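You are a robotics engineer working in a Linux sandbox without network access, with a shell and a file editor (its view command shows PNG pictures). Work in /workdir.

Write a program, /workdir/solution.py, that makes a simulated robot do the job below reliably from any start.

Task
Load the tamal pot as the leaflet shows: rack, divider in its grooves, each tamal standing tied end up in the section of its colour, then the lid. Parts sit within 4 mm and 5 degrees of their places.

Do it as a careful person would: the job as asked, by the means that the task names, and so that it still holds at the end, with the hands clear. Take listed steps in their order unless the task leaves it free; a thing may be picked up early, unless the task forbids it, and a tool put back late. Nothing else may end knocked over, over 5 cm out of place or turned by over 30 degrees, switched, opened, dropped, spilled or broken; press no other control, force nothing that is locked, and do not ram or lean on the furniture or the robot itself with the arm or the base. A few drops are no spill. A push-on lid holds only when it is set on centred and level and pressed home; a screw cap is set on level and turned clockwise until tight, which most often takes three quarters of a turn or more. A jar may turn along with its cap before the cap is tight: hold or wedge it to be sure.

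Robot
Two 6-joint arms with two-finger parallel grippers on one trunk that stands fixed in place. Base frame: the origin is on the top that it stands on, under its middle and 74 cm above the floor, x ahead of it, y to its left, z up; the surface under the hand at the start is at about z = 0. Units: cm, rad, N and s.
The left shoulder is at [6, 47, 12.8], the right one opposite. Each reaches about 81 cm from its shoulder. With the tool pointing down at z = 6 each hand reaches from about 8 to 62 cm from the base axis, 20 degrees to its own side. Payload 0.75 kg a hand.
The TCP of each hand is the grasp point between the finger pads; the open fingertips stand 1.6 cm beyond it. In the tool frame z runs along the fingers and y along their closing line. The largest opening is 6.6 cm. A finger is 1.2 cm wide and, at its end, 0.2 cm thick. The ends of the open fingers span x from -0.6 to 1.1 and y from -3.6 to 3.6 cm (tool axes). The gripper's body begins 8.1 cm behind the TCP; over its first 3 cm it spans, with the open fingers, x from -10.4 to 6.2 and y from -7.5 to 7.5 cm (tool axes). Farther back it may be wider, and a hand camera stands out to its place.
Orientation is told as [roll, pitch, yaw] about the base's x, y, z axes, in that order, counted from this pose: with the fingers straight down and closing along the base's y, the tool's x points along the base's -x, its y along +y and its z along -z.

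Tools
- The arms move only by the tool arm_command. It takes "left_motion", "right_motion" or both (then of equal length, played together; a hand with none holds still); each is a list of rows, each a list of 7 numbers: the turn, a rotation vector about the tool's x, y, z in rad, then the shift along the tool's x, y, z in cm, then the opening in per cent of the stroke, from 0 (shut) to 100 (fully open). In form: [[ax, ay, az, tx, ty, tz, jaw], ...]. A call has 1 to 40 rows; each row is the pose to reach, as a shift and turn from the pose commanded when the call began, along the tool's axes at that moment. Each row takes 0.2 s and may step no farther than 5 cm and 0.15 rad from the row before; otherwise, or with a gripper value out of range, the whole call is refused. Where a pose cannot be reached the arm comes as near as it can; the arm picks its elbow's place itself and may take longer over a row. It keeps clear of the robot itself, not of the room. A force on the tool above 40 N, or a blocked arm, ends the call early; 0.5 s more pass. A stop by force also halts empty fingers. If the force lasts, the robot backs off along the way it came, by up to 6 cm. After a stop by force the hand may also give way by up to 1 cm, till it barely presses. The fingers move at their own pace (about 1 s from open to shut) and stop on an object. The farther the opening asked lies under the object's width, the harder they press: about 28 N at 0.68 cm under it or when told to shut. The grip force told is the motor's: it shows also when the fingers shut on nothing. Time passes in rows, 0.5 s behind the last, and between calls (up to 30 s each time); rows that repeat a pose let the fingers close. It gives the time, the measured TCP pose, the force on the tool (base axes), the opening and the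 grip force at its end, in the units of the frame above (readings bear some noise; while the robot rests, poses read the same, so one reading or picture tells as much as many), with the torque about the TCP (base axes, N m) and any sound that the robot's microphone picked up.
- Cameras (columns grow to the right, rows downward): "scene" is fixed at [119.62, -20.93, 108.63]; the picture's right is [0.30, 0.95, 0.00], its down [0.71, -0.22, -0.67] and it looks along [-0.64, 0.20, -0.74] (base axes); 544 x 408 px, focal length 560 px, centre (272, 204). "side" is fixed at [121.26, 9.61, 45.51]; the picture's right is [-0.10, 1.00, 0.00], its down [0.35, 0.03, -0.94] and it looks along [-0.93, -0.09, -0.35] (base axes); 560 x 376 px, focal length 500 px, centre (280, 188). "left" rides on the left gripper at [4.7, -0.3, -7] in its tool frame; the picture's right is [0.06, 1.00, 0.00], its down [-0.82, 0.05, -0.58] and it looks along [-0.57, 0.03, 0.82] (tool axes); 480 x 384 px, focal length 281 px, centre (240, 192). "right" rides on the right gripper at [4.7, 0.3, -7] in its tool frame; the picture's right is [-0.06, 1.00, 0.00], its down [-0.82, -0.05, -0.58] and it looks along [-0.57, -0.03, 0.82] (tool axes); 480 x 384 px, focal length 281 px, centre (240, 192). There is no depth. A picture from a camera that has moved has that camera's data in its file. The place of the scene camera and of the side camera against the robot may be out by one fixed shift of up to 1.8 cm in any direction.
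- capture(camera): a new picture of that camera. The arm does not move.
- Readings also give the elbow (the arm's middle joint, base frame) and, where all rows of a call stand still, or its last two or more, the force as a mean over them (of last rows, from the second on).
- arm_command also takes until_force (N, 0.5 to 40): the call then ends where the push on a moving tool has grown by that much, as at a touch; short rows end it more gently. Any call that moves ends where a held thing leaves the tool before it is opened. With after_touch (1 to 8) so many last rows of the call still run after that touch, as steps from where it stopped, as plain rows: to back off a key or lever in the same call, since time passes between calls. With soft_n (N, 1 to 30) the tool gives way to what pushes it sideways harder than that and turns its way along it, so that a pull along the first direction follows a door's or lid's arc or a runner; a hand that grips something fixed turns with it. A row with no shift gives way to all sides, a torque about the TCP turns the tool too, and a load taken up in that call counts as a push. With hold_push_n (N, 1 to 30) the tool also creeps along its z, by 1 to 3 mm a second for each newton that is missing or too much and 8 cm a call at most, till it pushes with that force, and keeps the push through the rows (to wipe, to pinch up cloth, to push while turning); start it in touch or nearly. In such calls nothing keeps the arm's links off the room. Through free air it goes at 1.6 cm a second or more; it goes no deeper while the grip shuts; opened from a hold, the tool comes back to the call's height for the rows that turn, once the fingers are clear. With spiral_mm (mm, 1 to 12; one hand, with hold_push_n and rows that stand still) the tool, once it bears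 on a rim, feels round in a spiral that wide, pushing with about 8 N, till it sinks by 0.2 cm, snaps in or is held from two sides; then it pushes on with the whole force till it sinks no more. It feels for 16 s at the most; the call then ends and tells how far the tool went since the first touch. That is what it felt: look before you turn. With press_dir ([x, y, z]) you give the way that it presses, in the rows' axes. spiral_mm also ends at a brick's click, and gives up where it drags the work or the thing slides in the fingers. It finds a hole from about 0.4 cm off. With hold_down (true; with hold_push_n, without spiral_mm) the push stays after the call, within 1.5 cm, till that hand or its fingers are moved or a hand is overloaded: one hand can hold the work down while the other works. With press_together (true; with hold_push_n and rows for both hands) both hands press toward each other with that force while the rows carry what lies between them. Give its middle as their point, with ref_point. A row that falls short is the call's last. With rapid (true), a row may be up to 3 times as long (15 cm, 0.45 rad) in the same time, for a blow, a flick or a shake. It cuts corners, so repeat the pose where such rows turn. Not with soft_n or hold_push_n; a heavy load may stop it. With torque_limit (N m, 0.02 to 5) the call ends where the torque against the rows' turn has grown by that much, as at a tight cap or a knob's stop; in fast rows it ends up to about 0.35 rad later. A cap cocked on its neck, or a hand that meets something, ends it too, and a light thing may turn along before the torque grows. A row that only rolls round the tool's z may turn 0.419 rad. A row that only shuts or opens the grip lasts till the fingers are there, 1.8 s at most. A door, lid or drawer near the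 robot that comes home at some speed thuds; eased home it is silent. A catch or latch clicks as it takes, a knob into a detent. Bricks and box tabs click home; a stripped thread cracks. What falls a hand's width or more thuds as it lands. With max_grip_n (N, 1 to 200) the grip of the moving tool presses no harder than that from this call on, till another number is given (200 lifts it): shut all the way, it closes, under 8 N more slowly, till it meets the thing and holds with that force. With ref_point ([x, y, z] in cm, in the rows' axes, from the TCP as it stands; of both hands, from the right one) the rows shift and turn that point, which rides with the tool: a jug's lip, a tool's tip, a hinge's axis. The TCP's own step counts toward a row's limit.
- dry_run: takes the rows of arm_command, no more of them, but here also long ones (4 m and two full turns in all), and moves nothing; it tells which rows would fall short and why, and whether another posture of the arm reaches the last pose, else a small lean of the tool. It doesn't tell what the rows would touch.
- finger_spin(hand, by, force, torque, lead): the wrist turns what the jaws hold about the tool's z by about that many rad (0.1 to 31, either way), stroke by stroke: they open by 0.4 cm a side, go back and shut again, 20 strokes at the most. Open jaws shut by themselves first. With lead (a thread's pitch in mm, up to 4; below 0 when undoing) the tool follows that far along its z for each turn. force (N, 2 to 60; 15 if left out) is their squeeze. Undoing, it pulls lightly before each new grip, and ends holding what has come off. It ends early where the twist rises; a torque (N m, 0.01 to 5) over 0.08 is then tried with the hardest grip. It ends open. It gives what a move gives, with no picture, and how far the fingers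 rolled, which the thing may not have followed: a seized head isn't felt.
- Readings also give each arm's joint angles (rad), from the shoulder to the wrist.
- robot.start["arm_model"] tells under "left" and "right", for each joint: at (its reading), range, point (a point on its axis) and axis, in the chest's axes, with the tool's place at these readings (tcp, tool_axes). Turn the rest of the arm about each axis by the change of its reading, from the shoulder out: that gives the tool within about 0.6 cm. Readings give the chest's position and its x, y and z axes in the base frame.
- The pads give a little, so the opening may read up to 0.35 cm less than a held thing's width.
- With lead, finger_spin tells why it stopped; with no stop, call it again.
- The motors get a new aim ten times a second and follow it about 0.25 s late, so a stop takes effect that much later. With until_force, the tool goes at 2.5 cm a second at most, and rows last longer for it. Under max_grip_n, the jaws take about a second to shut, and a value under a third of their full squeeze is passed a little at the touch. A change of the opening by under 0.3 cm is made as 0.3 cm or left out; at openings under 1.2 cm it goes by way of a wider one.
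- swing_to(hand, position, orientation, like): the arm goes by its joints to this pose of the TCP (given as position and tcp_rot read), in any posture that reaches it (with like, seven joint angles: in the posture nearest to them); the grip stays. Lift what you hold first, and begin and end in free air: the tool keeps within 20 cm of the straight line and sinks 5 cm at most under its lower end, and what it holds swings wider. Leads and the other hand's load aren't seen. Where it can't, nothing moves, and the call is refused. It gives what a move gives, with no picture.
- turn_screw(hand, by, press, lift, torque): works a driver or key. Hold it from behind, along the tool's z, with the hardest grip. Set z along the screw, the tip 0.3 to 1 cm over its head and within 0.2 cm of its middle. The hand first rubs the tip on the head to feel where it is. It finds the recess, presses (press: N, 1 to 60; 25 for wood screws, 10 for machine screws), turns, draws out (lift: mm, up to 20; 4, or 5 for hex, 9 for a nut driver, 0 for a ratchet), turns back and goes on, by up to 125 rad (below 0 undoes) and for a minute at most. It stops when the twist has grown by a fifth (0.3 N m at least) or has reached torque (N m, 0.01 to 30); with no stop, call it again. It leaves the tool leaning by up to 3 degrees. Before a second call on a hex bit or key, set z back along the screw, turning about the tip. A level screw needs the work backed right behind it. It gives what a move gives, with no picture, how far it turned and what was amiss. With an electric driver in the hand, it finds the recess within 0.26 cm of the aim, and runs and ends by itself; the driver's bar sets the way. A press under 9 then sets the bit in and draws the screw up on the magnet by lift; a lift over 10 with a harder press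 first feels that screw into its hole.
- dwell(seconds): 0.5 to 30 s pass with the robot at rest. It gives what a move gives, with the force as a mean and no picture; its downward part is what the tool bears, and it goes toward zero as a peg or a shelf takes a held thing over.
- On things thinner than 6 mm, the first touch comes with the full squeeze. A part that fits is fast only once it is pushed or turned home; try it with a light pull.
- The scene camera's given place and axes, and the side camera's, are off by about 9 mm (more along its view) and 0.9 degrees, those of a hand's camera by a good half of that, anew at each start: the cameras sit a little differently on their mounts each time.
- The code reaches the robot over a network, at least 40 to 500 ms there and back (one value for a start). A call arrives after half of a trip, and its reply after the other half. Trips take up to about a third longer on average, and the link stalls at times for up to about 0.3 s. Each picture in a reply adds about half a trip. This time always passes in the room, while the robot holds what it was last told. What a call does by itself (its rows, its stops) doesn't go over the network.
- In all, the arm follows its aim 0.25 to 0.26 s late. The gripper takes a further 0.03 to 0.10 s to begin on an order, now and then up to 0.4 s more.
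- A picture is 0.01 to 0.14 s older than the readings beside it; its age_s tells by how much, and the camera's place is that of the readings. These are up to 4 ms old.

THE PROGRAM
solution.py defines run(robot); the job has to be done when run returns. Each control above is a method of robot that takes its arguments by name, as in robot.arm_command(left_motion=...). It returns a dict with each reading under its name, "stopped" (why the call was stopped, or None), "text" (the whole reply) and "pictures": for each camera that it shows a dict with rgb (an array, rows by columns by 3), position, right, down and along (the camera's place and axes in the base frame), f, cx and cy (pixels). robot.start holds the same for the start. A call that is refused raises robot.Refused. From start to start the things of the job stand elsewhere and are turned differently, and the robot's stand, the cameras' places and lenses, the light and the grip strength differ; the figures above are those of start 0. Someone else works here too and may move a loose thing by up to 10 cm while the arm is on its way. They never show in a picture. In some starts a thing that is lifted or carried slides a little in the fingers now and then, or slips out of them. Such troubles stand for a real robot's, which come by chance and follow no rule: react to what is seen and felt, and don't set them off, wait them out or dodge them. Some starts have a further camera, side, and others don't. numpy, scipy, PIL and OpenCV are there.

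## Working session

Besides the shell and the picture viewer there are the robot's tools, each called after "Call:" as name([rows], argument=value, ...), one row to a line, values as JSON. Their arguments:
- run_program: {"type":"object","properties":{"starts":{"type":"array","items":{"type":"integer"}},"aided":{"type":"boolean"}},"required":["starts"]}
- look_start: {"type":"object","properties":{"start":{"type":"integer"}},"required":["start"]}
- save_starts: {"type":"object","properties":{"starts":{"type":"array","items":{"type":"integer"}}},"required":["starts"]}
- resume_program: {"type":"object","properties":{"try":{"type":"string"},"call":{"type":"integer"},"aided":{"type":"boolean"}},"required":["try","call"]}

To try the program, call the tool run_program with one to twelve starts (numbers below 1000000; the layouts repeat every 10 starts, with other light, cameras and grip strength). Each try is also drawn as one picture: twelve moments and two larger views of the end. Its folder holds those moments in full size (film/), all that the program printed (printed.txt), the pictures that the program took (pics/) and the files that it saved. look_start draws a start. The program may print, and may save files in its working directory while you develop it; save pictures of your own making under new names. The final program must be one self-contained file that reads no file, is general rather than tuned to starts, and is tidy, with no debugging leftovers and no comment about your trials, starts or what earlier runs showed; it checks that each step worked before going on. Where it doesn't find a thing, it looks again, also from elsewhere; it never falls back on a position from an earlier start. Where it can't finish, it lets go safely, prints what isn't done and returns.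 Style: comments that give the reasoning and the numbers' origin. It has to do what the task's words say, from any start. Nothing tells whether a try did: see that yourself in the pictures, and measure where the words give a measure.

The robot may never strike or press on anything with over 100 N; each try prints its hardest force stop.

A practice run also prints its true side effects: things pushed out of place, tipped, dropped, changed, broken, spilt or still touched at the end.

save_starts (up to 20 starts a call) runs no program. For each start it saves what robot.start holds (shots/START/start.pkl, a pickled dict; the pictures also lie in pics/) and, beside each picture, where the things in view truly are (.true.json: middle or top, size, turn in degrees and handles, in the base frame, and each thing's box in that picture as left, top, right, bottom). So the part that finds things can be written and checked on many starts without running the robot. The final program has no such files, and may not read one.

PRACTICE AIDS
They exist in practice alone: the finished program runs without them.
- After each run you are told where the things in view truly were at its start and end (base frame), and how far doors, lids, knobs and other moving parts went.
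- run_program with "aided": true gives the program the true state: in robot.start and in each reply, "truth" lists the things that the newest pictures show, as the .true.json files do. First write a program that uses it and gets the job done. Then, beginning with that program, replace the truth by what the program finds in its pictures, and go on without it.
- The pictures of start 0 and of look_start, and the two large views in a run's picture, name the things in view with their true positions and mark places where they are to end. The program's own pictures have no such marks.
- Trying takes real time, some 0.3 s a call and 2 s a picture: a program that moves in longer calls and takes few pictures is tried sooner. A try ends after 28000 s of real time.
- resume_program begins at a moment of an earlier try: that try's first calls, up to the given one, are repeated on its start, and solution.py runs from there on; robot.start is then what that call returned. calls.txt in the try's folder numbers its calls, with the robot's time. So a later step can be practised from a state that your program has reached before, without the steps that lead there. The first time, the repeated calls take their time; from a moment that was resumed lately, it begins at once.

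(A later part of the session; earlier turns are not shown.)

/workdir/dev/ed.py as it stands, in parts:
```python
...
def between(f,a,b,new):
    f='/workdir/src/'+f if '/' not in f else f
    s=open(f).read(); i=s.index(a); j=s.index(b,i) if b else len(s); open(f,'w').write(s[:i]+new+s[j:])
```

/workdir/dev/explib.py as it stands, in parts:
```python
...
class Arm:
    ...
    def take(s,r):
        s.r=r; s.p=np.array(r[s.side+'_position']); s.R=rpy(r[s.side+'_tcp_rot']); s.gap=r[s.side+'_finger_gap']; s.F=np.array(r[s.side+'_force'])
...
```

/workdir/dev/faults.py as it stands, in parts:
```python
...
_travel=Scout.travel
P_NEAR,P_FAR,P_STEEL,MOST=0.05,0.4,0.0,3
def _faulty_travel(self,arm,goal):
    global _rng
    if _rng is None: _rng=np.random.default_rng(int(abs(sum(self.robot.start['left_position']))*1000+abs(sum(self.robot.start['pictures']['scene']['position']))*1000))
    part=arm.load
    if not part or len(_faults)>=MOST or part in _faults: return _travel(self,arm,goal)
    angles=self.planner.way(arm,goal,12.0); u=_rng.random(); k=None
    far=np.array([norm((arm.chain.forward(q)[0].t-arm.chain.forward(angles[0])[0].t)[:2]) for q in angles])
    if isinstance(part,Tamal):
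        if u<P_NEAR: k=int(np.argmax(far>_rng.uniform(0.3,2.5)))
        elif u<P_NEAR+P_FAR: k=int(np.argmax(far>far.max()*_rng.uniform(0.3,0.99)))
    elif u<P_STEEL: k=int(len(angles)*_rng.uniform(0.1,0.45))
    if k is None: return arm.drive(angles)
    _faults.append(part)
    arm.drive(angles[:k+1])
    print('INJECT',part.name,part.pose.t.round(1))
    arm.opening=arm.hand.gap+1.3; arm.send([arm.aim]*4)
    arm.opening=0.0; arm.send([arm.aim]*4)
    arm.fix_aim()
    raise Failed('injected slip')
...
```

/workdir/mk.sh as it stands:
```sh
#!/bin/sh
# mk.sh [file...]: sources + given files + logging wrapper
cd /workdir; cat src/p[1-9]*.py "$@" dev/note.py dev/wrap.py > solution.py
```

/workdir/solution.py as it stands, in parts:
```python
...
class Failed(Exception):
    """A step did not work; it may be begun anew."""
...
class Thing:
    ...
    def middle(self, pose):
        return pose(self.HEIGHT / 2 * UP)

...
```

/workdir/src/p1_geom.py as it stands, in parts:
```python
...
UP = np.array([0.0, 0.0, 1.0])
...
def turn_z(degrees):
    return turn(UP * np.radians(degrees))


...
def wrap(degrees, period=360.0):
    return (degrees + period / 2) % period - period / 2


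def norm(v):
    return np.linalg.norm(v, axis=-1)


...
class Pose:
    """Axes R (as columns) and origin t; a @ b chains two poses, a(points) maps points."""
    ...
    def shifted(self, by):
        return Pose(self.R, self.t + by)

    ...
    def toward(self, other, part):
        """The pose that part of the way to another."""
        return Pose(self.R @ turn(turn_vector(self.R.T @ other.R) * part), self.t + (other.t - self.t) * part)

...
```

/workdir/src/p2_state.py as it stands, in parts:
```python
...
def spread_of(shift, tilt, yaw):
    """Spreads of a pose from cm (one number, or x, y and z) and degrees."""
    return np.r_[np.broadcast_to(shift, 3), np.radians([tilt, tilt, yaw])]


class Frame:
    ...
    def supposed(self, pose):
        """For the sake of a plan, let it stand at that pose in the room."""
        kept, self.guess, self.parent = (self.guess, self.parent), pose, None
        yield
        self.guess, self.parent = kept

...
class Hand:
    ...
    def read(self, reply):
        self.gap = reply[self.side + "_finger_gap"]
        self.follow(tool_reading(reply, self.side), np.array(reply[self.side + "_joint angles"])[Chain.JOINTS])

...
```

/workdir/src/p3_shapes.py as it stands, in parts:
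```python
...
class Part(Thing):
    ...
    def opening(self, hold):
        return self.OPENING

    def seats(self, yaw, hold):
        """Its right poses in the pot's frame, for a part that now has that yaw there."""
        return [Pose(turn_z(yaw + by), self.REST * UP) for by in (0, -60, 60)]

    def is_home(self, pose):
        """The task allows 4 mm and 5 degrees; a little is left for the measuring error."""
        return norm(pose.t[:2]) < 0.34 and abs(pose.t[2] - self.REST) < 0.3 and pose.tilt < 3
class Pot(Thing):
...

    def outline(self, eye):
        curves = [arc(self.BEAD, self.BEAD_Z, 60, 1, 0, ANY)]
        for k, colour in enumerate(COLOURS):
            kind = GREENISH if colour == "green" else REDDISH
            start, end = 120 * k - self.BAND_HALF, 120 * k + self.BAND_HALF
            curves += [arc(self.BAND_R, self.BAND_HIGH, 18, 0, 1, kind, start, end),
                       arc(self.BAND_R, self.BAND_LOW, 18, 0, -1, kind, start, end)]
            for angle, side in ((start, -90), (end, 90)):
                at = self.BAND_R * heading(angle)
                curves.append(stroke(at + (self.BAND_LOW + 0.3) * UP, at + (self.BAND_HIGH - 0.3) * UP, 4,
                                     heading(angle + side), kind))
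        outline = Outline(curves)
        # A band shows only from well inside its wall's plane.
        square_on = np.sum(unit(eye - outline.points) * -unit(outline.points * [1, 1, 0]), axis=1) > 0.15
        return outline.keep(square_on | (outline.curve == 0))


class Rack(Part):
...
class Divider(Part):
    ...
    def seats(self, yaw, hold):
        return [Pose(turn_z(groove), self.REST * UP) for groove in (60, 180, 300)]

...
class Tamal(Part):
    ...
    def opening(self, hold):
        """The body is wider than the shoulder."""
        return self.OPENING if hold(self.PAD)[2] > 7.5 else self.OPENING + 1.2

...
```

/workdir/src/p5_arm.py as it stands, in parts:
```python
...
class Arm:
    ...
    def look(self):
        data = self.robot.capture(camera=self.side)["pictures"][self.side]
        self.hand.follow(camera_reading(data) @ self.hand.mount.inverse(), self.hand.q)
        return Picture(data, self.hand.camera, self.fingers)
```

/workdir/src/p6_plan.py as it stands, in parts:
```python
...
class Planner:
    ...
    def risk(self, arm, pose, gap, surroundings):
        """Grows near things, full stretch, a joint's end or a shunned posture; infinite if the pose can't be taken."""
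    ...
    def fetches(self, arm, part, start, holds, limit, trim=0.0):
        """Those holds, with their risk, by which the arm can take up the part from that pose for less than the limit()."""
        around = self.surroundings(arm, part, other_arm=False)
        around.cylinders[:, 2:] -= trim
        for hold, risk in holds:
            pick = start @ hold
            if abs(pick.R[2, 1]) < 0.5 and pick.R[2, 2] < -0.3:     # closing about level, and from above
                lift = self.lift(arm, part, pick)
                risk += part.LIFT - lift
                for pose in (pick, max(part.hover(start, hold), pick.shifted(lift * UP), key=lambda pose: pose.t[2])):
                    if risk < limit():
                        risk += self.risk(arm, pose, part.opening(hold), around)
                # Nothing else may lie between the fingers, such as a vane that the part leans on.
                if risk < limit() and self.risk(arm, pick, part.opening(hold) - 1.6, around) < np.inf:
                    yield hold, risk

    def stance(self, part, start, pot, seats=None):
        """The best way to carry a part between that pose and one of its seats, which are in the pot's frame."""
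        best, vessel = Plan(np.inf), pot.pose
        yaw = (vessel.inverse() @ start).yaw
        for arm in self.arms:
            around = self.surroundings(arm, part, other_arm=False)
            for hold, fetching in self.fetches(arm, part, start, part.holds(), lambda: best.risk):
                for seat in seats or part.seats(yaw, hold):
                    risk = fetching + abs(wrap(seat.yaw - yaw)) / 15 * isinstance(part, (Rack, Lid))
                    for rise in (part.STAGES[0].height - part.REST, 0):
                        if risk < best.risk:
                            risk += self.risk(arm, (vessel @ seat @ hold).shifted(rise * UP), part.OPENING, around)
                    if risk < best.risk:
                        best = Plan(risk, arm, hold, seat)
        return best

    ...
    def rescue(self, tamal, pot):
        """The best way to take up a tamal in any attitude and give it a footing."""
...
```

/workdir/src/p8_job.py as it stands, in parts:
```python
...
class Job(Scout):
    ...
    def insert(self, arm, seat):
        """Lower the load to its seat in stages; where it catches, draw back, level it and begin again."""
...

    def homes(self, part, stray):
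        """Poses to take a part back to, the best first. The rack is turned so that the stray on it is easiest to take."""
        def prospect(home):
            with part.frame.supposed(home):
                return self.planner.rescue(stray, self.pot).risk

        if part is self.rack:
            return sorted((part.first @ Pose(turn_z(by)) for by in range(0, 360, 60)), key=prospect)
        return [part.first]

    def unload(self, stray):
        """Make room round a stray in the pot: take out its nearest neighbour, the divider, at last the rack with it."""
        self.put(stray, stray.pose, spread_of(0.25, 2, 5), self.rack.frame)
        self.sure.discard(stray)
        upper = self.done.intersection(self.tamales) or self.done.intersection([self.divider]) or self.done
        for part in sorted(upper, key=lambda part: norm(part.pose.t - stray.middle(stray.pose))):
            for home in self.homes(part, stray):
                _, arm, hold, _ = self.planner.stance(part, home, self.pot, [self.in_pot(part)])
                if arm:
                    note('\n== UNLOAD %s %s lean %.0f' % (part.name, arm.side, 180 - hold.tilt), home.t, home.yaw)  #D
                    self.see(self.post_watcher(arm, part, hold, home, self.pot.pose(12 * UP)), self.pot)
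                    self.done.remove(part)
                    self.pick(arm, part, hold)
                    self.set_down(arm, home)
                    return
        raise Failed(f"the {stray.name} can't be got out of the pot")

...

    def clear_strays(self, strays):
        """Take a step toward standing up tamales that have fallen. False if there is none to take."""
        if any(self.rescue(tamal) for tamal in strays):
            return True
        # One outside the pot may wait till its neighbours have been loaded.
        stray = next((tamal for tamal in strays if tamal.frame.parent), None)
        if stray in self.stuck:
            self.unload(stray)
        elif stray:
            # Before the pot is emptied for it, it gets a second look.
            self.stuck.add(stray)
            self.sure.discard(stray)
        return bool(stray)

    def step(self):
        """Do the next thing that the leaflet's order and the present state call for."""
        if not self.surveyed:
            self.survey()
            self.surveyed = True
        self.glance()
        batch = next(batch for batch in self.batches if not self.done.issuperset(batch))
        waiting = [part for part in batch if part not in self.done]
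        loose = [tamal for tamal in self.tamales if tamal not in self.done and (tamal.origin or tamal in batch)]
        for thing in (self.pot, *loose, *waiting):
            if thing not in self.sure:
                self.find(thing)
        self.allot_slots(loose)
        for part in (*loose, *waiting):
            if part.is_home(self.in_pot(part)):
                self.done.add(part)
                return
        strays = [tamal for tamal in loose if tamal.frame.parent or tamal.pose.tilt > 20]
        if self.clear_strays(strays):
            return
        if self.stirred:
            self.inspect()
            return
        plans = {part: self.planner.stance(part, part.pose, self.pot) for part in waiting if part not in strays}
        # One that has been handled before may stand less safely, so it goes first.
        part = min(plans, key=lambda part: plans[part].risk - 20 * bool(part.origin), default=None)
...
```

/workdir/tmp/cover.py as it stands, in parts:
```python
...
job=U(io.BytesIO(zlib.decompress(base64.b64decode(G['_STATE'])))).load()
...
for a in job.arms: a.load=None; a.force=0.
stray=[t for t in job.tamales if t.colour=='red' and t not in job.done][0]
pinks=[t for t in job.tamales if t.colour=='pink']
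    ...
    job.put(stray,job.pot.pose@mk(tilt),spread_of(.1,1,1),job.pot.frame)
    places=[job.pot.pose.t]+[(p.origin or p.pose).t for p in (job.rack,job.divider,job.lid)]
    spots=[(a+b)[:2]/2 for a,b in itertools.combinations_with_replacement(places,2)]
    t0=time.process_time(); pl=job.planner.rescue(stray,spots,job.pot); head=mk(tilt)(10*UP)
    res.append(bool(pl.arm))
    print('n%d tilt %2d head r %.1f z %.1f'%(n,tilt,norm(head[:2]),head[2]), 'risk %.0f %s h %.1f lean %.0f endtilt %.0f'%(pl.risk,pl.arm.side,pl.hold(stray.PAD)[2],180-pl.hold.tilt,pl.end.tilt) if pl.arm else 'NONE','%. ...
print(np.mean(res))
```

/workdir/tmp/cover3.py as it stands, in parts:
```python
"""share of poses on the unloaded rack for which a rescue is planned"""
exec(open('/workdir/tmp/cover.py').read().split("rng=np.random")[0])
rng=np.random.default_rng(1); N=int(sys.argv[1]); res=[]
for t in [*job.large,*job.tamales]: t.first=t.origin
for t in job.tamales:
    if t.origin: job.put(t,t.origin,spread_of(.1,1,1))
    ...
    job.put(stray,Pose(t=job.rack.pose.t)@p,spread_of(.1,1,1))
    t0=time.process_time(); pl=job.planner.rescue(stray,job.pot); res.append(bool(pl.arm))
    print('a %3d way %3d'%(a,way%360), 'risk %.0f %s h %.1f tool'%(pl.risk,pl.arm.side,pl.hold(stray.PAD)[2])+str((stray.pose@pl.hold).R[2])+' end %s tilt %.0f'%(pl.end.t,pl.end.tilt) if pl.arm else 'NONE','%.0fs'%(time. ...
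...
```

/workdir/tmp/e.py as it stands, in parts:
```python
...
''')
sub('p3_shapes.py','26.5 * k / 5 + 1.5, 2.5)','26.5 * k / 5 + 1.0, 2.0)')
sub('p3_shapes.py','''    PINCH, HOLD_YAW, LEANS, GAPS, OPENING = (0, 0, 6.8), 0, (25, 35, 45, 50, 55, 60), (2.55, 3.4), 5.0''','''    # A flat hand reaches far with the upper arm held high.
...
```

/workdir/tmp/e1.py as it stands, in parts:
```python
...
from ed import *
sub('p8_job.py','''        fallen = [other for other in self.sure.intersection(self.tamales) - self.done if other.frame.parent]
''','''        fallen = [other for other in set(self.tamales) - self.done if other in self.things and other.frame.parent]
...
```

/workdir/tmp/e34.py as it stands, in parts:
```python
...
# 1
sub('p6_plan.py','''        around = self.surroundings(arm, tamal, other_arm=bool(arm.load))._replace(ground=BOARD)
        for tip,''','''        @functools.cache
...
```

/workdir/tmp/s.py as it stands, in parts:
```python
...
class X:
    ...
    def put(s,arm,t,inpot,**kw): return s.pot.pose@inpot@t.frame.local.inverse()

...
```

```bash
cd /workdir; python3 - <<'E'
import sys; sys.path.insert(0,'dev'); from ed import *
J='p8_job.py'
between('p6_plan.py','        for hold, risk in holds:\n            pick = start','    def stance(','''        for hold, risk in holds:
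            pick, gap = start @ hold, part.opening(hold)
            if abs(pick.R[2, 1]) < 0.5 and pick.R[2, 2] < -0.3:     # closing about level, and from above
                hover, lift = part.hover(start, hold), self.lift(arm, part, pick)
                risk += part.LIFT - lift
                for pose in (pick, max(hover, pick.shifted(lift * UP), key=lambda pose: pose.t[2])):
                    if risk < limit():
                        risk += self.risk(arm, pose, gap, around)
                # Nothing else may lie on the fingers' way down, or between them, such as a vane that the part leans on.
                passing = (hover, gap), (hover.toward(pick, 0.5), gap), (pick, gap - 1.6)
                if risk < limit() and all(self.risk(arm, *each, around) < np.inf for each in passing):
                    yield hold, risk + 100 * trim

''')
sub('p3_shapes.py','''    def outline(self, eye):
        holes =''','''    def seats(self, yaw, hold):
        """Any turn would fit; it is laid square, with a row of holes in line with the pot's handles."""
        return super().seats(yaw + wrap(90 - yaw, self.SYMMETRY), hold)

    def outline(self, eye):
        holes =''')
between(J,'    def homes(self, part, stray):','        upper = self.done','''    def homes(self, part, stray):
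        """Poses to take a part back to, the best first. The rack is turned so that the stray on it is easiest to take."""
        def prospect(home):
            with part.frame.supposed(home):
                return self.planner.rescue(stray, self.pot).risk

        if part is self.rack:
            return sorted((part.first @ Pose(turn_z(by)) for by in range(0, 360, 30)), key=prospect)
        return [part.first]

    def unload(self, strays):
        """Make room round strays in the pot: take out the nearest neighbour, the divider, at last the rack with them."""
        for stray in strays:
            self.put(stray, stray.pose, spread_of(0.25, 2, 5), self.rack.frame)
            self.sure.discard(stray)
''')
between(J,'    def clear_strays(self, strays):','    def step(self):','''    def is_stray(self, tamal):
        """Whether one that isn't home has fallen over, or is in the pot or on the rack."""
        return tamal.pose.tilt > 20 or tamal.frame.parent or norm((tamal.pose.t - self.rack.pose.t)[:2]) < Rack.RADIUS

    def clear_strays(self, strays):
        """Take a step toward standing them up on the board. False if there is none to take."""
        if any(self.rescue(tamal) for tamal in strays):
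            return True
        # One outside the pot may wait till its neighbours have been loaded.
        inside = [tamal for tamal in strays if tamal.frame.parent]
        if inside and self.stuck.issuperset(inside):
            self.unload(inside)
        # Before the pot is emptied for them, they get a second look.
        self.stuck.update(inside)
        self.sure.difference_update(inside)
        return bool(inside)

''')
sub(J,'strays = [tamal for tamal in loose if tamal.frame.parent or tamal.pose.tilt > 20]','strays = [tamal for tamal in loose if self.is_stray(tamal)]')
s=open('tmp/cover.py').read()
s=s.replace("    places=[job.pot.pose.t]+[(p.origin or p.pose).t for p in (job.rack,job.divider,job.lid)]\n    spots=[(a+b)[:2]/2 for a,b in itertools.combinations_with_replacement(places,2)]\n","").replace("rescue(stray,spots,job.pot)","rescue(stray,job.pot)").replace("stray=[t for","for t in [*job.large,*job.tamales]: t.first=t.origin\nstray=[t for").replace("pl.end.tilt) if","pl.end.tilt)+str(pl.end.t[:2]) if")
open('tmp/cover.py','w').write(s)
E
sed -n '/def unload/,/def inspect/p' src/p8_job.py
(OPENBLAS_NUM_THREADS=1 timeout 570 python3 tmp/cover.py 40 > /tmp/c1.txt 2>&1 &) ; OPENBLAS_NUM_THREADS=1 timeout 570 python3 tmp/cover3.py 12 | tail -25; cat /tmp/c1.txt
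```

```text
    def unload(self, strays):
        """Make room round strays in the pot: take out the nearest neighbour, the divider, at last the rack with them."""
        for stray in strays:
            self.put(stray, stray.pose, spread_of(0.25, 2, 5), self.rack.frame)
            self.sure.discard(stray)
        upper = self.done.intersection(self.tamales) or self.done.intersection([self.divider]) or self.done
        for part in sorted(upper, key=lambda part: norm(part.pose.t - stray.middle(stray.pose))):
            for home in self.homes(part, stray):
                _, arm, hold, _ = self.planner.stance(part, home, self.pot, [self.in_pot(part)])
                if arm:
                    note('\n== UNLOAD %s %s lean %.0f' % (part.name, arm.side, 180 - hold.tilt), home.t, home.yaw)  #D
                    self.see(self.post_watcher(arm, part, hold, home, self.pot.pose(12 * UP)), self.pot)
                    self.done.remove(part)
                    self.pick(arm, part, hold)
                    self.set_down(arm, home)
                    return
        raise Failed(f"the {stray.name} can't be got out of the pot")

    def inspect(self):
a   0 way  90 risk 77 left h 7.9 tool[-0.84  0.26 -0.48] end [42.07  8.78  1.2 ] tilt 0 11s
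a   0 way 270 risk 116 left h 2.4 tool[-0.84  0.26 -0.48] end [42.07  8.78 11.3 ] tilt 180 16s
a  30 way 120 risk 23 left h 4.1 tool[-0.84 -0.26 -0.48] end [42.07  8.78  1.2 ] tilt 0 7s
a  30 way 300 risk 19 right h 6.3 tool[ 0.48  0.26 -0.84] end [52.45 -5.66  1.2 ] tilt 0 4s
a  60 way 150 risk 95 right h 4.7 tool[ 0.48  0.26 -0.84] end [52.45 -5.66 11.3 ] tilt 180 7s
a  60 way 330 risk 58 right h 9.2 tool[ 0.25  0.26 -0.93] end [52.45 -5.66  1.2 ] tilt 0 3s
a  90 way 180 NONE 10s
a  90 way   0 NONE 13s
a 120 way 210 NONE 14s
a 120 way  30 NONE 12s
a 150 way 240 NONE 21s
a 150 way  60 NONE 14s
a 180 way 270 NONE 26s
a 180 way  90 NONE 19s
a 210 way 300 risk 23 right h 6.3 tool[ 0.48 -0.26 -0.84] end [52.45 -5.66  1.2 ] tilt 0 4s
a 210 way 120 risk 71 right h 2.2 tool[ 0.5   0.   -0.87] end [52.45 -5.66 11.3 ] tilt 180 6s
a 240 way 330 risk 17 right h 4.3 tool[ 0.48  0.26 -0.84] end [52.45 -5.66  1.2 ] tilt 0 4s
a 240 way 150 risk 63 right h 4.7 tool[ 0.48  0.26 -0.84] end [52.45 -5.66 11.3 ] tilt 180 8s
a 270 way   0 risk 18 right h 4.3 tool[ 0.48  0.26 -0.84] end [52.45 -5.66  1.2 ] tilt 0 4s
a 270 way 180 risk 94 right h 4.7 tool[ 0.48  0.26 -0.84] end [52.45 -5.66 11.3 ] tilt 180 16s
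a 300 way  30 NONE 21s
a 300 way 210 NONE 27s
a 330 way  60 NONE 23s
a 330 way 240 NONE 18s
0.5
n1 tilt 33 head r 2.5 z 12.2 risk 24 left h 7.9 lean 45 endtilt 0[47.46 -7.58] 25s
n2 tilt 17 head r 7.6 z 13.0 risk 25 left h 9.0 lean 45 endtilt 0[49.33 -2.77] 44s
n2 tilt 19 head r 7.5 z 13.0 risk 18 left h 7.8 lean 15 endtilt 0[42.07  8.78] 12s
n0 tilt 12 head r 7.6 z 13.1 risk 16 left h 7.8 lean 15 endtilt 0[42.07  8.78] 16s
n0 tilt 18 head r 4.4 z 13.0 risk 11 left h 7.9 lean 45 endtilt 0[46.64  5.41] 13s
n0 tilt 12 head r 7.2 z 13.1 risk 17 left h 7.9 lean 30 endtilt 0[42.07  8.78] 13s
n0 tilt 20 head r 7.6 z 12.9 risk 15 left h 7.8 lean 15 endtilt 0[42.07  8.78] 10s
n0 tilt 21 head r 7.7 z 12.9 risk 16 left h 6.1 lean 15 endtilt 0[42.07  8.78] 11s
n0 tilt 34 head r 7.4 z 12.1 risk 23 left h 7.8 lean 15 endtilt 0[42.07  8.78] 7s
n1 tilt 24 head r 5.6 z 12.7 risk 14 left h 7.9 lean 45 endtilt 0[46.64  5.41] 9s
n0 tilt 29 head r 5.9 z 12.5 risk 27 left h 9.0 lean 45 endtilt 0[46.64  5.41] 9s
n0 tilt 29 head r 7.7 z 12.5 risk 29 right h 9.0 lean 45 endtilt 0[47.46 -7.58] 9s
n0 tilt 33 head r 3.3 z 12.2 risk 31 left h 9.1 lean 60 endtilt 0[46.64  5.41] 7s
n0 tilt 23 head r 5.1 z 12.8 risk 15 left h 7.9 lean 45 endtilt 0[46.64  5.41] 16s
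n0 tilt 22 head r 5.2 z 12.8 risk 14 left h 7.9 lean 30 endtilt 0[46.64  5.41] 12s
n1 tilt 16 head r 5.9 z 13.0 risk 15 left h 7.9 lean 30 endtilt 0[46.64  5.41] 10s
n0 tilt 26 head r 7.8 z 12.6 risk 18 right h 8.0 lean 60 endtilt 0[47.46 -7.58] 11s
n0 tilt 18 head r 4.3 z 13.0 risk 14 left h 7.9 lean 45 endtilt 0[46.64  5.41] 13s
n0 tilt 12 head r 7.6 z 13.1 risk 14 right h 7.9 lean 45 endtilt 0[47.46 -7.58] 18s
n0 tilt 32 head r 4.7 z 12.3 risk 19 left h 7.9 lean 30 endtilt 0[46.64  5.41] 8s
n0 tilt 18 head r 3.5 z 13.0 risk 13 left h 7.9 lean 45 endtilt 0[46.64  5.41] 15s
n1 tilt 17 head r 7.6 z 13.0 risk 15 left h 7.9 lean 30 endtilt 0[46.64  5.41] 10s
```

```bash
cd /workdir; python3 - <<'E'
import sys; sys.path.insert(0,'dev'); from ed import *
J='p8_job.py'
between(J,'        for stray in strays:\n            self.put(stray','                _, arm, hold, _ = self.planner.stance(part, home','''        for stray in strays:
            self.put(stray, stray.pose, spread_of(0.25, 2, 5), self.rack.frame)
        upper = self.done.intersection(self.tamales) or self.done.intersection([self.divider]) or self.done
        for part in sorted(upper, key=lambda part: norm(part.pose.t - strays[0].middle(strays[0].pose))):
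            for home in self.homes(part, strays[0]):
''')
sub(J,'''raise Failed(f"the {stray.name} can't be got out of the pot")''','''raise Failed(f"the {strays[0].name} can't be got out of the pot")''')
sub(J,'''        if inside and self.stuck.issuperset(inside):
            self.unload(inside)
        # Before the pot is emptied for them, they get a second look.
        self.stuck.update(inside)
        self.sure.difference_update(inside)
        return bool(inside)
''','''        self.sure.difference_update(inside)
        # They get a second look before the pot is emptied for them.
        if inside and self.stuck.issuperset(inside):
            self.unload(inside)
        self.stuck.update(inside)
        return bool(inside)
''')
s=open('dev/faults.py').read()
s=s.replace('P_NEAR,P_FAR,P_STEEL,MOST=0.05,0.4,0.0,3','P_NEAR,P_FAR,P_STEEL,MOST=0.0,0.45,0.0,2').replace('_rng.uniform(0.3,0.99)','_rng.uniform(0.7,0.99)')
open('dev/faults_pot.py','w').write(s)
E
./mk.sh dev/faults_pot.py; python3 -c "import ast;ast.parse(open('solution.py').read())"; sleep 200; tail -3 /tmp/c1.txt; pgrep -a python
```

```text
n1 tilt 13 head r 6.4 z 13.1 risk 14 left h 7.9 lean 30 endtilt 0[46.64  5.41] 11s
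n0 tilt 22 head r 5.7 z 12.8 risk 15 left h 7.9 lean 45 endtilt 0[46.64  5.41] 11s
1.0
```

Call:
run_program(starts=[2,5,6,9,14,0], aided=true)

```text
start 2: the program ran to its end; ended at 1585 s after 712 calls; force stops 0; side effects: none; picture: runs/051_start2/film.png
truly, at the start (base frame, cm): steaming rack middle [42.8, -18.0, 7.5], turned 135.0 degrees; pot divider middle [50.2, 3.2, 5.8], turned -165.0 degrees; green tamal middle [13.4, 19.1, 6.4], turned 135.0 degrees; green tamal middle [22.6, 19.8, 6.4], turned 135.0 degrees; green tamal middle [4.2, 18.4, 6.4], turned 135.0 degrees; red tamal middle [14.1, 28.3, 6.4], turned 135.0 degrees; red tamal middle [12.7, 9.9, 6.4], turned 135.0 degrees; red tamal middle [17.7, 14.8, 6.4], turned 135.0 degrees; pink tamal middle [18.4, 24.0, 6.4], turned 135.0 degrees; pink tamal middle [9.2, 23.3, 6.4], turned 135.0 degrees; pink tamal middle [8.5, 14.1, 6.4], turned 135.0 degrees; domed lid middle [62.8, -16.8, 5.0], turned 135.0 degrees; tamal pot middle [28.0, -1.1, 7.0], turned 135.0 degrees; tamal work board middle [36.4, -0.4, 1.5], turned 135.0 degrees; leaflet middle [22.0, -28.2, 14.4], turned 119.0 degrees
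truly, at the end (base frame, cm): steaming rack middle [28.0, -1.1, 7.9], turned 137.0 degrees; pot divider middle [25.9, -0.5, 8.8], turned -104.0 degrees; green tamal middle [25.3, -4.0, 9.4], turned -148.0 degrees; green tamal middle [27.2, -6.8, 9.4], turned -140.0 degrees; green tamal middle [22.3, -1.9, 9.4], turned -131.0 degrees; red tamal middle [32.0, -2.1, 9.4], turned 165.0 degrees; red tamal middle [33.5, 1.0, 9.4], turned 165.0 degrees; red tamal middle [31.5, -5.6, 9.4], turned 168.0 degrees; pink tamal middle [30.3, 4.1, 9.4], turned -76.0 degrees; pink tamal middle [27.0, 2.7, 9.4], turned -74.0 degrees; pink tamal middle [23.5, 2.2, 9.4], turned 107.0 degrees; domed lid middle [28.0, -1.1, 15.6], turned 136.0 degrees; leaflet middle [20.7, -28.3, 14.2], turned 119.0 degrees; tamal pot middle [28.0, -1.1, 7.0], turned 136.0 degrees; tamal work board middle [36.4, -0.4, 1.5], turned 135.0 degrees
156 INJECT green tamal [24.1 -1.6 15.5]
159 Beginning anew: injected slip.
441 INJECT green tamal [24.  -0.6 15.6]
444 Beginning anew: injected slip.
482 STOP stopped in row 6 (left hand): the held thing left the tool
483 Beginning anew: the left arm was stopped in row 6 (left hand): the held thing left the tool.
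597 STOP stopped in row 7 (left hand): the held thing left the tool
598 Beginning anew: the left arm was stopped in row 7 (left hand): the held thing left the tool.
712 The pot is loaded and closed.
712 calls 712 cpu 418

start 5: the program ran to its end; ended at 1504 s after 635 calls; force stops 0; side effects: none; picture: runs/051_start5/film.png
truly, at the start (base frame, cm): steaming rack middle [42.8, -18.0, 7.5], turned 135.0 degrees; pot divider middle [50.2, 3.2, 5.8], turned -165.0 degrees; green tamal middle [13.4, 19.1, 6.4], turned 135.0 degrees; green tamal middle [22.6, 19.8, 6.4], turned 135.0 degrees; green tamal middle [4.2, 18.4, 6.4], turned 135.0 degrees; red tamal middle [14.1, 28.3, 6.4], turned 135.0 degrees; red tamal middle [12.7, 9.9, 6.4], turned 135.0 degrees; red tamal middle [17.7, 14.8, 6.4], turned 135.0 degrees; pink tamal middle [18.4, 24.0, 6.4], turned 135.0 degrees; pink tamal middle [9.2, 23.3, 6.4], turned 135.0 degrees; pink tamal middle [8.5, 14.1, 6.4], turned 135.0 degrees; domed lid middle [62.8, -16.8, 5.0], turned 135.0 degrees; tamal pot middle [27.9, -1.1, 7.0], turned 135.0 degrees; tamal work board middle [36.4, -0.4, 1.5], turned 135.0 degrees; leaflet middle [21.4, -27.7, 13.3], turned 140.0 degrees
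truly, at the end (base frame, cm): steaming rack middle [27.7, -1.2, 7.9], turned 135.0 degrees; pot divider middle [25.7, -0.6, 8.8], turned -104.0 degrees; green tamal middle [25.0, -4.1, 9.4], turned 16.0 degrees; green tamal middle [27.3, -7.5, 9.2], turned -139.0 degrees; green tamal middle [22.3, -2.3, 9.4], turned -162.0 degrees; red tamal middle [31.5, -2.2, 9.4], turned 164.0 degrees; red tamal middle [33.1, 0.9, 9.4], turned 165.0 degrees; red tamal middle [31.7, -5.6, 9.4], turned 167.0 degrees; pink tamal middle [26.6, 2.5, 9.4], turned -75.0 degrees; pink tamal middle [29.5, 4.1, 9.4], turned -77.0 degrees; pink tamal middle [23.2, 2.1, 9.4], turned 104.0 degrees; domed lid middle [27.8, -1.3, 15.6], turned 133.0 degrees; leaflet middle [21.4, -27.7, 13.3], turned 140.0 degrees; tamal pot middle [27.7, -1.2, 7.0], turned 136.0 degrees; tamal work board middle [36.4, -0.4, 1.5], turned 135.0 degrees
20 Beginning anew: the right hand's camera doesn't show the pot and its fingers as it should.
55 Beginning anew: the rack has slid too far to be put in.
188 INJECT green tamal [23.  -0.5 15.3]
191 Beginning anew: injected slip.
215 Beginning anew: the fingers didn't close on the green tamal.
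302 INJECT green tamal [25.  -2.3 15.5]
305 Beginning anew: injected slip.
326 STOP stopped in row 8 (right hand): the held thing left the tool
327 Beginning anew: the right arm was stopped in row 8 (right hand): the held thing left the tool.
343 Beginning anew: the green tamal is no longer where it was.
585 STOP stopped in row 10 (right hand): the held thing left the tool
586 Beginning anew: the right arm was stopped in row 10 (right hand): the held thing left the tool.
602 STOP stopped in row 9 (right hand): the held thing left the tool
603 Beginning anew: the right arm was stopped in row 9 (right hand): the held thing left the tool.
635 The pot is loaded and closed.
635 calls 635 cpu 394

start 6: the program ran to its end; ended at 1957 s after 752 calls; force stops 0; side effects: none; picture: runs/051_start6/film.png
truly, at the start (base frame, cm): steaming rack middle [42.8, -18.0, 7.5], turned 135.0 degrees; pot divider middle [50.2, 3.2, 5.8], turned -165.0 degrees; green tamal middle [13.4, 19.1, 6.4], turned 135.0 degrees; green tamal middle [22.6, 19.8, 6.4], turned 135.0 degrees; green tamal middle [4.2, 18.4, 6.4], turned 135.0 degrees; red tamal middle [14.1, 28.3, 6.4], turned 135.0 degrees; red tamal middle [12.7, 9.9, 6.4], turned 135.0 degrees; red tamal middle [17.7, 14.8, 6.4], turned 135.0 degrees; pink tamal middle [18.4, 24.0, 6.4], turned 135.0 degrees; pink tamal middle [9.2, 23.3, 6.4], turned 135.0 degrees; pink tamal middle [8.5, 14.1, 6.4], turned 135.0 degrees; domed lid middle [62.8, -16.8, 5.0], turned 135.0 degrees; tamal pot middle [27.9, -1.1, 7.0], turned 135.0 degrees; tamal work board middle [36.4, -0.4, 1.5], turned 135.0 degrees; leaflet middle [15.1, -27.8, 13.3], turned 146.0 degrees
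truly, at the end (base frame, cm): steaming rack middle [42.7, -17.9, 7.5], turned -134.0 degrees; pot divider middle [50.2, 3.1, 5.8], turned -165.0 degrees; green tamal middle [13.4, 19.1, 6.4], turned 135.0 degrees; green tamal middle [30.1, 10.8, 2.5], turned -108.0 degrees; green tamal middle [52.0, -6.2, 6.4], turned 137.0 degrees; red tamal middle [14.1, 28.3, 6.4], turned 135.0 degrees; red tamal middle [12.7, 9.9, 6.4], turned 135.0 degrees; red tamal middle [17.7, 14.8, 6.4], turned 135.0 degrees; pink tamal middle [18.4, 24.0, 6.4], turned 135.0 degrees; pink tamal middle [9.2, 23.3, 6.4], turned 135.0 degrees; pink tamal middle [8.5, 14.1, 6.4], turned 135.0 degrees; domed lid middle [62.8, -16.8, 5.0], turned 135.0 degrees; tamal work board middle [36.4, -0.4, 1.5], turned 135.0 degrees; tamal pot middle [27.9, -1.2, 7.0], turned 135.0 degrees; leaflet middle [15.1, -27.8, 13.3], turned 146.0 degrees
68 STOP stopped in row 7 (left hand): the held thing left the tool
69 Beginning anew: the left arm was stopped in row 7 (left hand): the held thing left the tool.
83 STOP stopped in row 6 (left hand): the held thing left the tool
84 Beginning anew: the left arm was stopped in row 6 (left hand): the held thing left the tool.
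101 STOP stopped in row 7 (left hand): the held thing left the tool
102 Beginning anew: the left arm was stopped in row 7 (left hand): the held thing left the tool.
197 INJECT green tamal [20.2  1.4 15.1]
200 Beginning anew: injected slip.
232 INJECT green tamal [23.4 15.4 19.5]
235 Beginning anew: injected slip.
372 STOP stopped in row 9 (right hand): the held thing left the tool
373 Beginning anew: the right arm was stopped in row 9 (right hand): the held thing left the tool.
749 STOP stopped in row 9 (right hand): the held thing left the tool
750 Beginning anew: the right arm was stopped in row 9 (right hand): the held thing left the tool.
752 Not in place: rack, divider, green tamal, green tamal, green tamal, red tamal, red tamal, red tamal, pink tamal, pink tamal, pink tamal, lid.
752 calls 752 cpu 835

start 9: the program ran to its end; ended at 1272 s after 360 calls; force stops 0; side effects: none; picture: runs/051_start9/film.png
truly, at the start (base frame, cm): steaming rack middle [42.8, -18.0, 7.5], turned 135.0 degrees; pot divider middle [50.2, 3.2, 5.8], turned -165.0 degrees; green tamal middle [13.4, 19.1, 6.4], turned 135.0 degrees; green tamal middle [22.6, 19.8, 6.4], turned 135.0 degrees; green tamal middle [4.2, 18.4, 6.4], turned 135.0 degrees; red tamal middle [14.1, 28.3, 6.4], turned 135.0 degrees; red tamal middle [12.7, 9.9, 6.4], turned 135.0 degrees; red tamal middle [17.7, 14.8, 6.4], turned 135.0 degrees; pink tamal middle [18.4, 24.0, 6.4], turned 135.0 degrees; pink tamal middle [9.2, 23.3, 6.4], turned 135.0 degrees; pink tamal middle [8.5, 14.1, 6.4], turned 135.0 degrees; domed lid middle [62.8, -16.8, 5.0], turned 135.0 degrees; tamal pot middle [27.9, -1.1, 7.0], turned 135.0 degrees; tamal work board middle [36.4, -0.4,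 1.5], turned 135.0 degrees; leaflet middle [18.8, -20.7, 13.3], turned 137.0 degrees
truly, at the end (base frame, cm): steaming rack middle [27.8, -1.1, 7.9], turned 136.0 degrees; pot divider middle [25.9, -0.6, 8.8], turned -105.0 degrees; green tamal middle [13.4, 19.1, 6.4], turned 135.0 degrees; green tamal middle [24.1, -3.6, 5.5], turned -130.0 degrees; green tamal middle [4.2, 18.4, 6.4], turned 135.0 degrees; red tamal middle [14.1, 28.3, 6.4], turned 135.0 degrees; red tamal middle [12.7, 9.9, 6.4], turned 135.0 degrees; red tamal middle [17.7, 14.8, 6.4], turned 135.0 degrees; pink tamal middle [18.4, 24.0, 6.4], turned 135.0 degrees; pink tamal middle [9.2, 23.3, 6.4], turned 135.0 degrees; pink tamal middle [8.5, 14.1, 6.4], turned 135.0 degrees; domed lid middle [62.8, -16.8, 5.0], turned 135.0 degrees; leaflet middle [18.8, -20.7, 13.3], turned 137.0 degrees; tamal pot middle [27.9, -1.1, 7.0], turned 135.0 degrees; tamal work board middle [36.4, -0.4, 1.5], turned 135.0 degrees
39 Beginning anew: the rack isn't seen in the fingers.
141 INJECT green tamal [26.6 -5.5 19.6]
144 Beginning anew: injected slip.
161 Beginning anew: the green tamal is no longer where it was.
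178 Beginning anew: the green tamal is no longer where it was.
204 Beginning anew: the green tamal is no longer where it was.
221 Beginning anew: the green tamal is no longer where it was.
238 Beginning anew: the green tamal is no longer where it was.
255 Beginning anew: the green tamal is no longer where it was.
272 Beginning anew: the green tamal is no longer where it was.
289 Beginning anew: the green tamal is no longer where it was.
306 Beginning anew: the green tamal is no longer where it was.
323 Beginning anew: the green tamal is no longer where it was.
340 Beginning anew: the green tamal is no longer where it was.
357 Beginning anew: the green tamal is no longer where it was.
360 Not in place: green tamal, green tamal, green tamal, red tamal, red tamal, red tamal, pink tamal, pink tamal, pink tamal, lid.
360 calls 360 cpu 485

start 14: the program ran to its end; ended at 1585 s after 673 calls; force stops 0; side effects: none; picture: runs/051_start14/film.png
truly, at the start (base frame, cm): steaming rack middle [42.8, -18.0, 7.5], turned 135.0 degrees; pot divider middle [50.2, 3.2, 5.8], turned -165.0 degrees; green tamal middle [13.4, 19.1, 6.4], turned 135.0 degrees; green tamal middle [22.6, 19.8, 6.4], turned 135.0 degrees; green tamal middle [4.2, 18.4, 6.4], turned 135.0 degrees; red tamal middle [14.1, 28.3, 6.4], turned 135.0 degrees; red tamal middle [12.7, 9.9, 6.4], turned 135.0 degrees; red tamal middle [17.7, 14.8, 6.4], turned 135.0 degrees; pink tamal middle [18.4, 24.0, 6.4], turned 135.0 degrees; pink tamal middle [9.2, 23.3, 6.4], turned 135.0 degrees; pink tamal middle [8.5, 14.1, 6.4], turned 135.0 degrees; domed lid middle [62.8, -16.8, 5.0], turned 135.0 degrees; leaflet middle [24.4, -30.6, 13.3], turned 132.0 degrees; tamal work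 board middle [36.4, -0.4, 1.5], turned 135.0 degrees; tamal pot middle [27.9, -1.1, 7.0], turned 135.0 degrees
truly, at the end (base frame, cm): steaming rack middle [27.8, -1.1, 7.9], turned 135.0 degrees; pot divider middle [25.9, -0.5, 8.8], turned -106.0 degrees; green tamal middle [21.9, -2.1, 9.4], turned -145.0 degrees; green tamal middle [26.9, -6.9, 9.4], turned -134.0 degrees; green tamal middle [25.0, -4.0, 9.4], turned 45.0 degrees; red tamal middle [31.7, -2.3, 9.4], turned 162.0 degrees; red tamal middle [33.2, 1.0, 9.4], turned 165.0 degrees; red tamal middle [31.7, -5.7, 9.4], turned -42.0 degrees; pink tamal middle [29.8, 4.1, 9.4], turned -75.0 degrees; pink tamal middle [26.9, 2.7, 9.4], turned -70.0 degrees; pink tamal middle [23.2, 2.4, 9.4], turned 106.0 degrees; domed lid middle [27.9, -1.2, 15.6], turned 136.0 degrees; leaflet middle [24.4, -30.6, 13.3], turned 132.0 degrees; tamal pot middle [27.9, -1.1, 7.0], turned 135.0 degrees; tamal work board middle [36.4, -0.4, 1.5], turned 135.0 degrees
34 Beginning anew: the rack is no longer where it was.
170 INJECT green tamal [22.  -1.1 15.8]
173 Beginning anew: injected slip.
219 STOP stopped in row 7 (left hand): the held thing left the tool
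220 Beginning anew: the left arm was stopped in row 7 (left hand): the held thing left the tool.
279 STOP stopped in row 4 (left hand): the held thing left the tool
280 Beginning anew: the left arm was stopped in row 4 (left hand): the held thing left the tool.
368 INJECT red tamal [28.8  0.2 16.7]
371 Beginning anew: injected slip.
673 The pot is loaded and closed.
673 calls 673 cpu 464

start 0: the program ran to its end; ended at 1773 s after 442 calls; force stops 0; side effects: none; picture: runs/051_start0/film.png
truly, at the start (base frame, cm): steaming rack middle [42.8, -18.0, 7.5], turned 135.0 degrees; pot divider middle [50.2, 3.2, 5.8], turned -165.0 degrees; green tamal middle [13.4, 19.1, 6.4], turned 135.0 degrees; green tamal middle [22.6, 19.8, 6.4], turned 135.0 degrees; green tamal middle [4.2, 18.4, 6.4], turned 135.0 degrees; red tamal middle [14.1, 28.3, 6.4], turned 135.0 degrees; red tamal middle [12.7, 9.9, 6.4], turned 135.0 degrees; red tamal middle [17.7, 14.8, 6.4], turned 135.0 degrees; pink tamal middle [18.4, 24.0, 6.4], turned 135.0 degrees; pink tamal middle [9.2, 23.3, 6.4], turned 135.0 degrees; pink tamal middle [8.5, 14.1, 6.4], turned 135.0 degrees; domed lid middle [62.8, -16.8, 5.0], turned 135.0 degrees; tamal pot middle [27.9, -1.1, 7.0], turned 135.0 degrees; tamal work board middle [36.4, -0.4, 1.5], turned 135.0 degrees; leaflet middle [19.0, -25.7, 13.3], turned 140.0 degrees
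truly, at the end (base frame, cm): steaming rack middle [27.8, -0.9, 7.9], turned 135.0 degrees; pot divider middle [50.2, 3.2, 5.8], turned -165.0 degrees; green tamal middle [13.4, 19.1, 6.4], turned 135.0 degrees; green tamal middle [22.6, 19.8, 6.4], turned 135.0 degrees; green tamal middle [4.2, 18.4, 6.4], turned 135.0 degrees; red tamal middle [14.1, 28.3, 6.4], turned 135.0 degrees; red tamal middle [12.7, 9.9, 6.4], turned 135.0 degrees; red tamal middle [17.7, 14.8, 6.4], turned 135.0 degrees; pink tamal middle [18.4, 24.0, 6.4], turned 135.0 degrees; pink tamal middle [9.2, 23.3, 6.4], turned 135.0 degrees; pink tamal middle [8.5, 14.1, 6.4], turned 135.0 degrees; domed lid middle [62.8, -16.8, 5.0], turned 135.0 degrees; leaflet middle [19.0, -25.7, 13.3], turned 140.0 degrees; tamal work board middle [36.4, -0.4, 1.5], turned 135.0 degrees; tamal pot middle [27.9, -1.1, 7.0], turned 135.0 degrees
61 STOP stopped in row 8 (right hand): the held thing left the tool
62 Beginning anew: the right arm was stopped in row 8 (right hand): the held thing left the tool.
79 Beginning anew: the rack is no longer where it was.
111 Beginning anew: the rack is no longer where it was.
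143 Beginning anew: the rack is no longer where it was.
175 Beginning anew: the rack is no longer where it was.
207 Beginning anew: the rack is no longer where it was.
239 Beginning anew: the rack is no longer where it was.
271 Beginning anew: the rack is no longer where it was.
280 Beginning anew: the rack is no longer where it was.
312 Beginning anew: the rack is no longer where it was.
344 Beginning anew: the rack is no longer where it was.
376 Beginning anew: the rack is no longer where it was.
408 Beginning anew: the rack is no longer where it was.
440 Beginning anew: the rack is no longer where it was.
442 Not in place: rack, divider, green tamal, green tamal, green tamal, red tamal, red tamal, red tamal, pink tamal, pink tamal, pink tamal, lid.
442 calls 442 cpu 915
```

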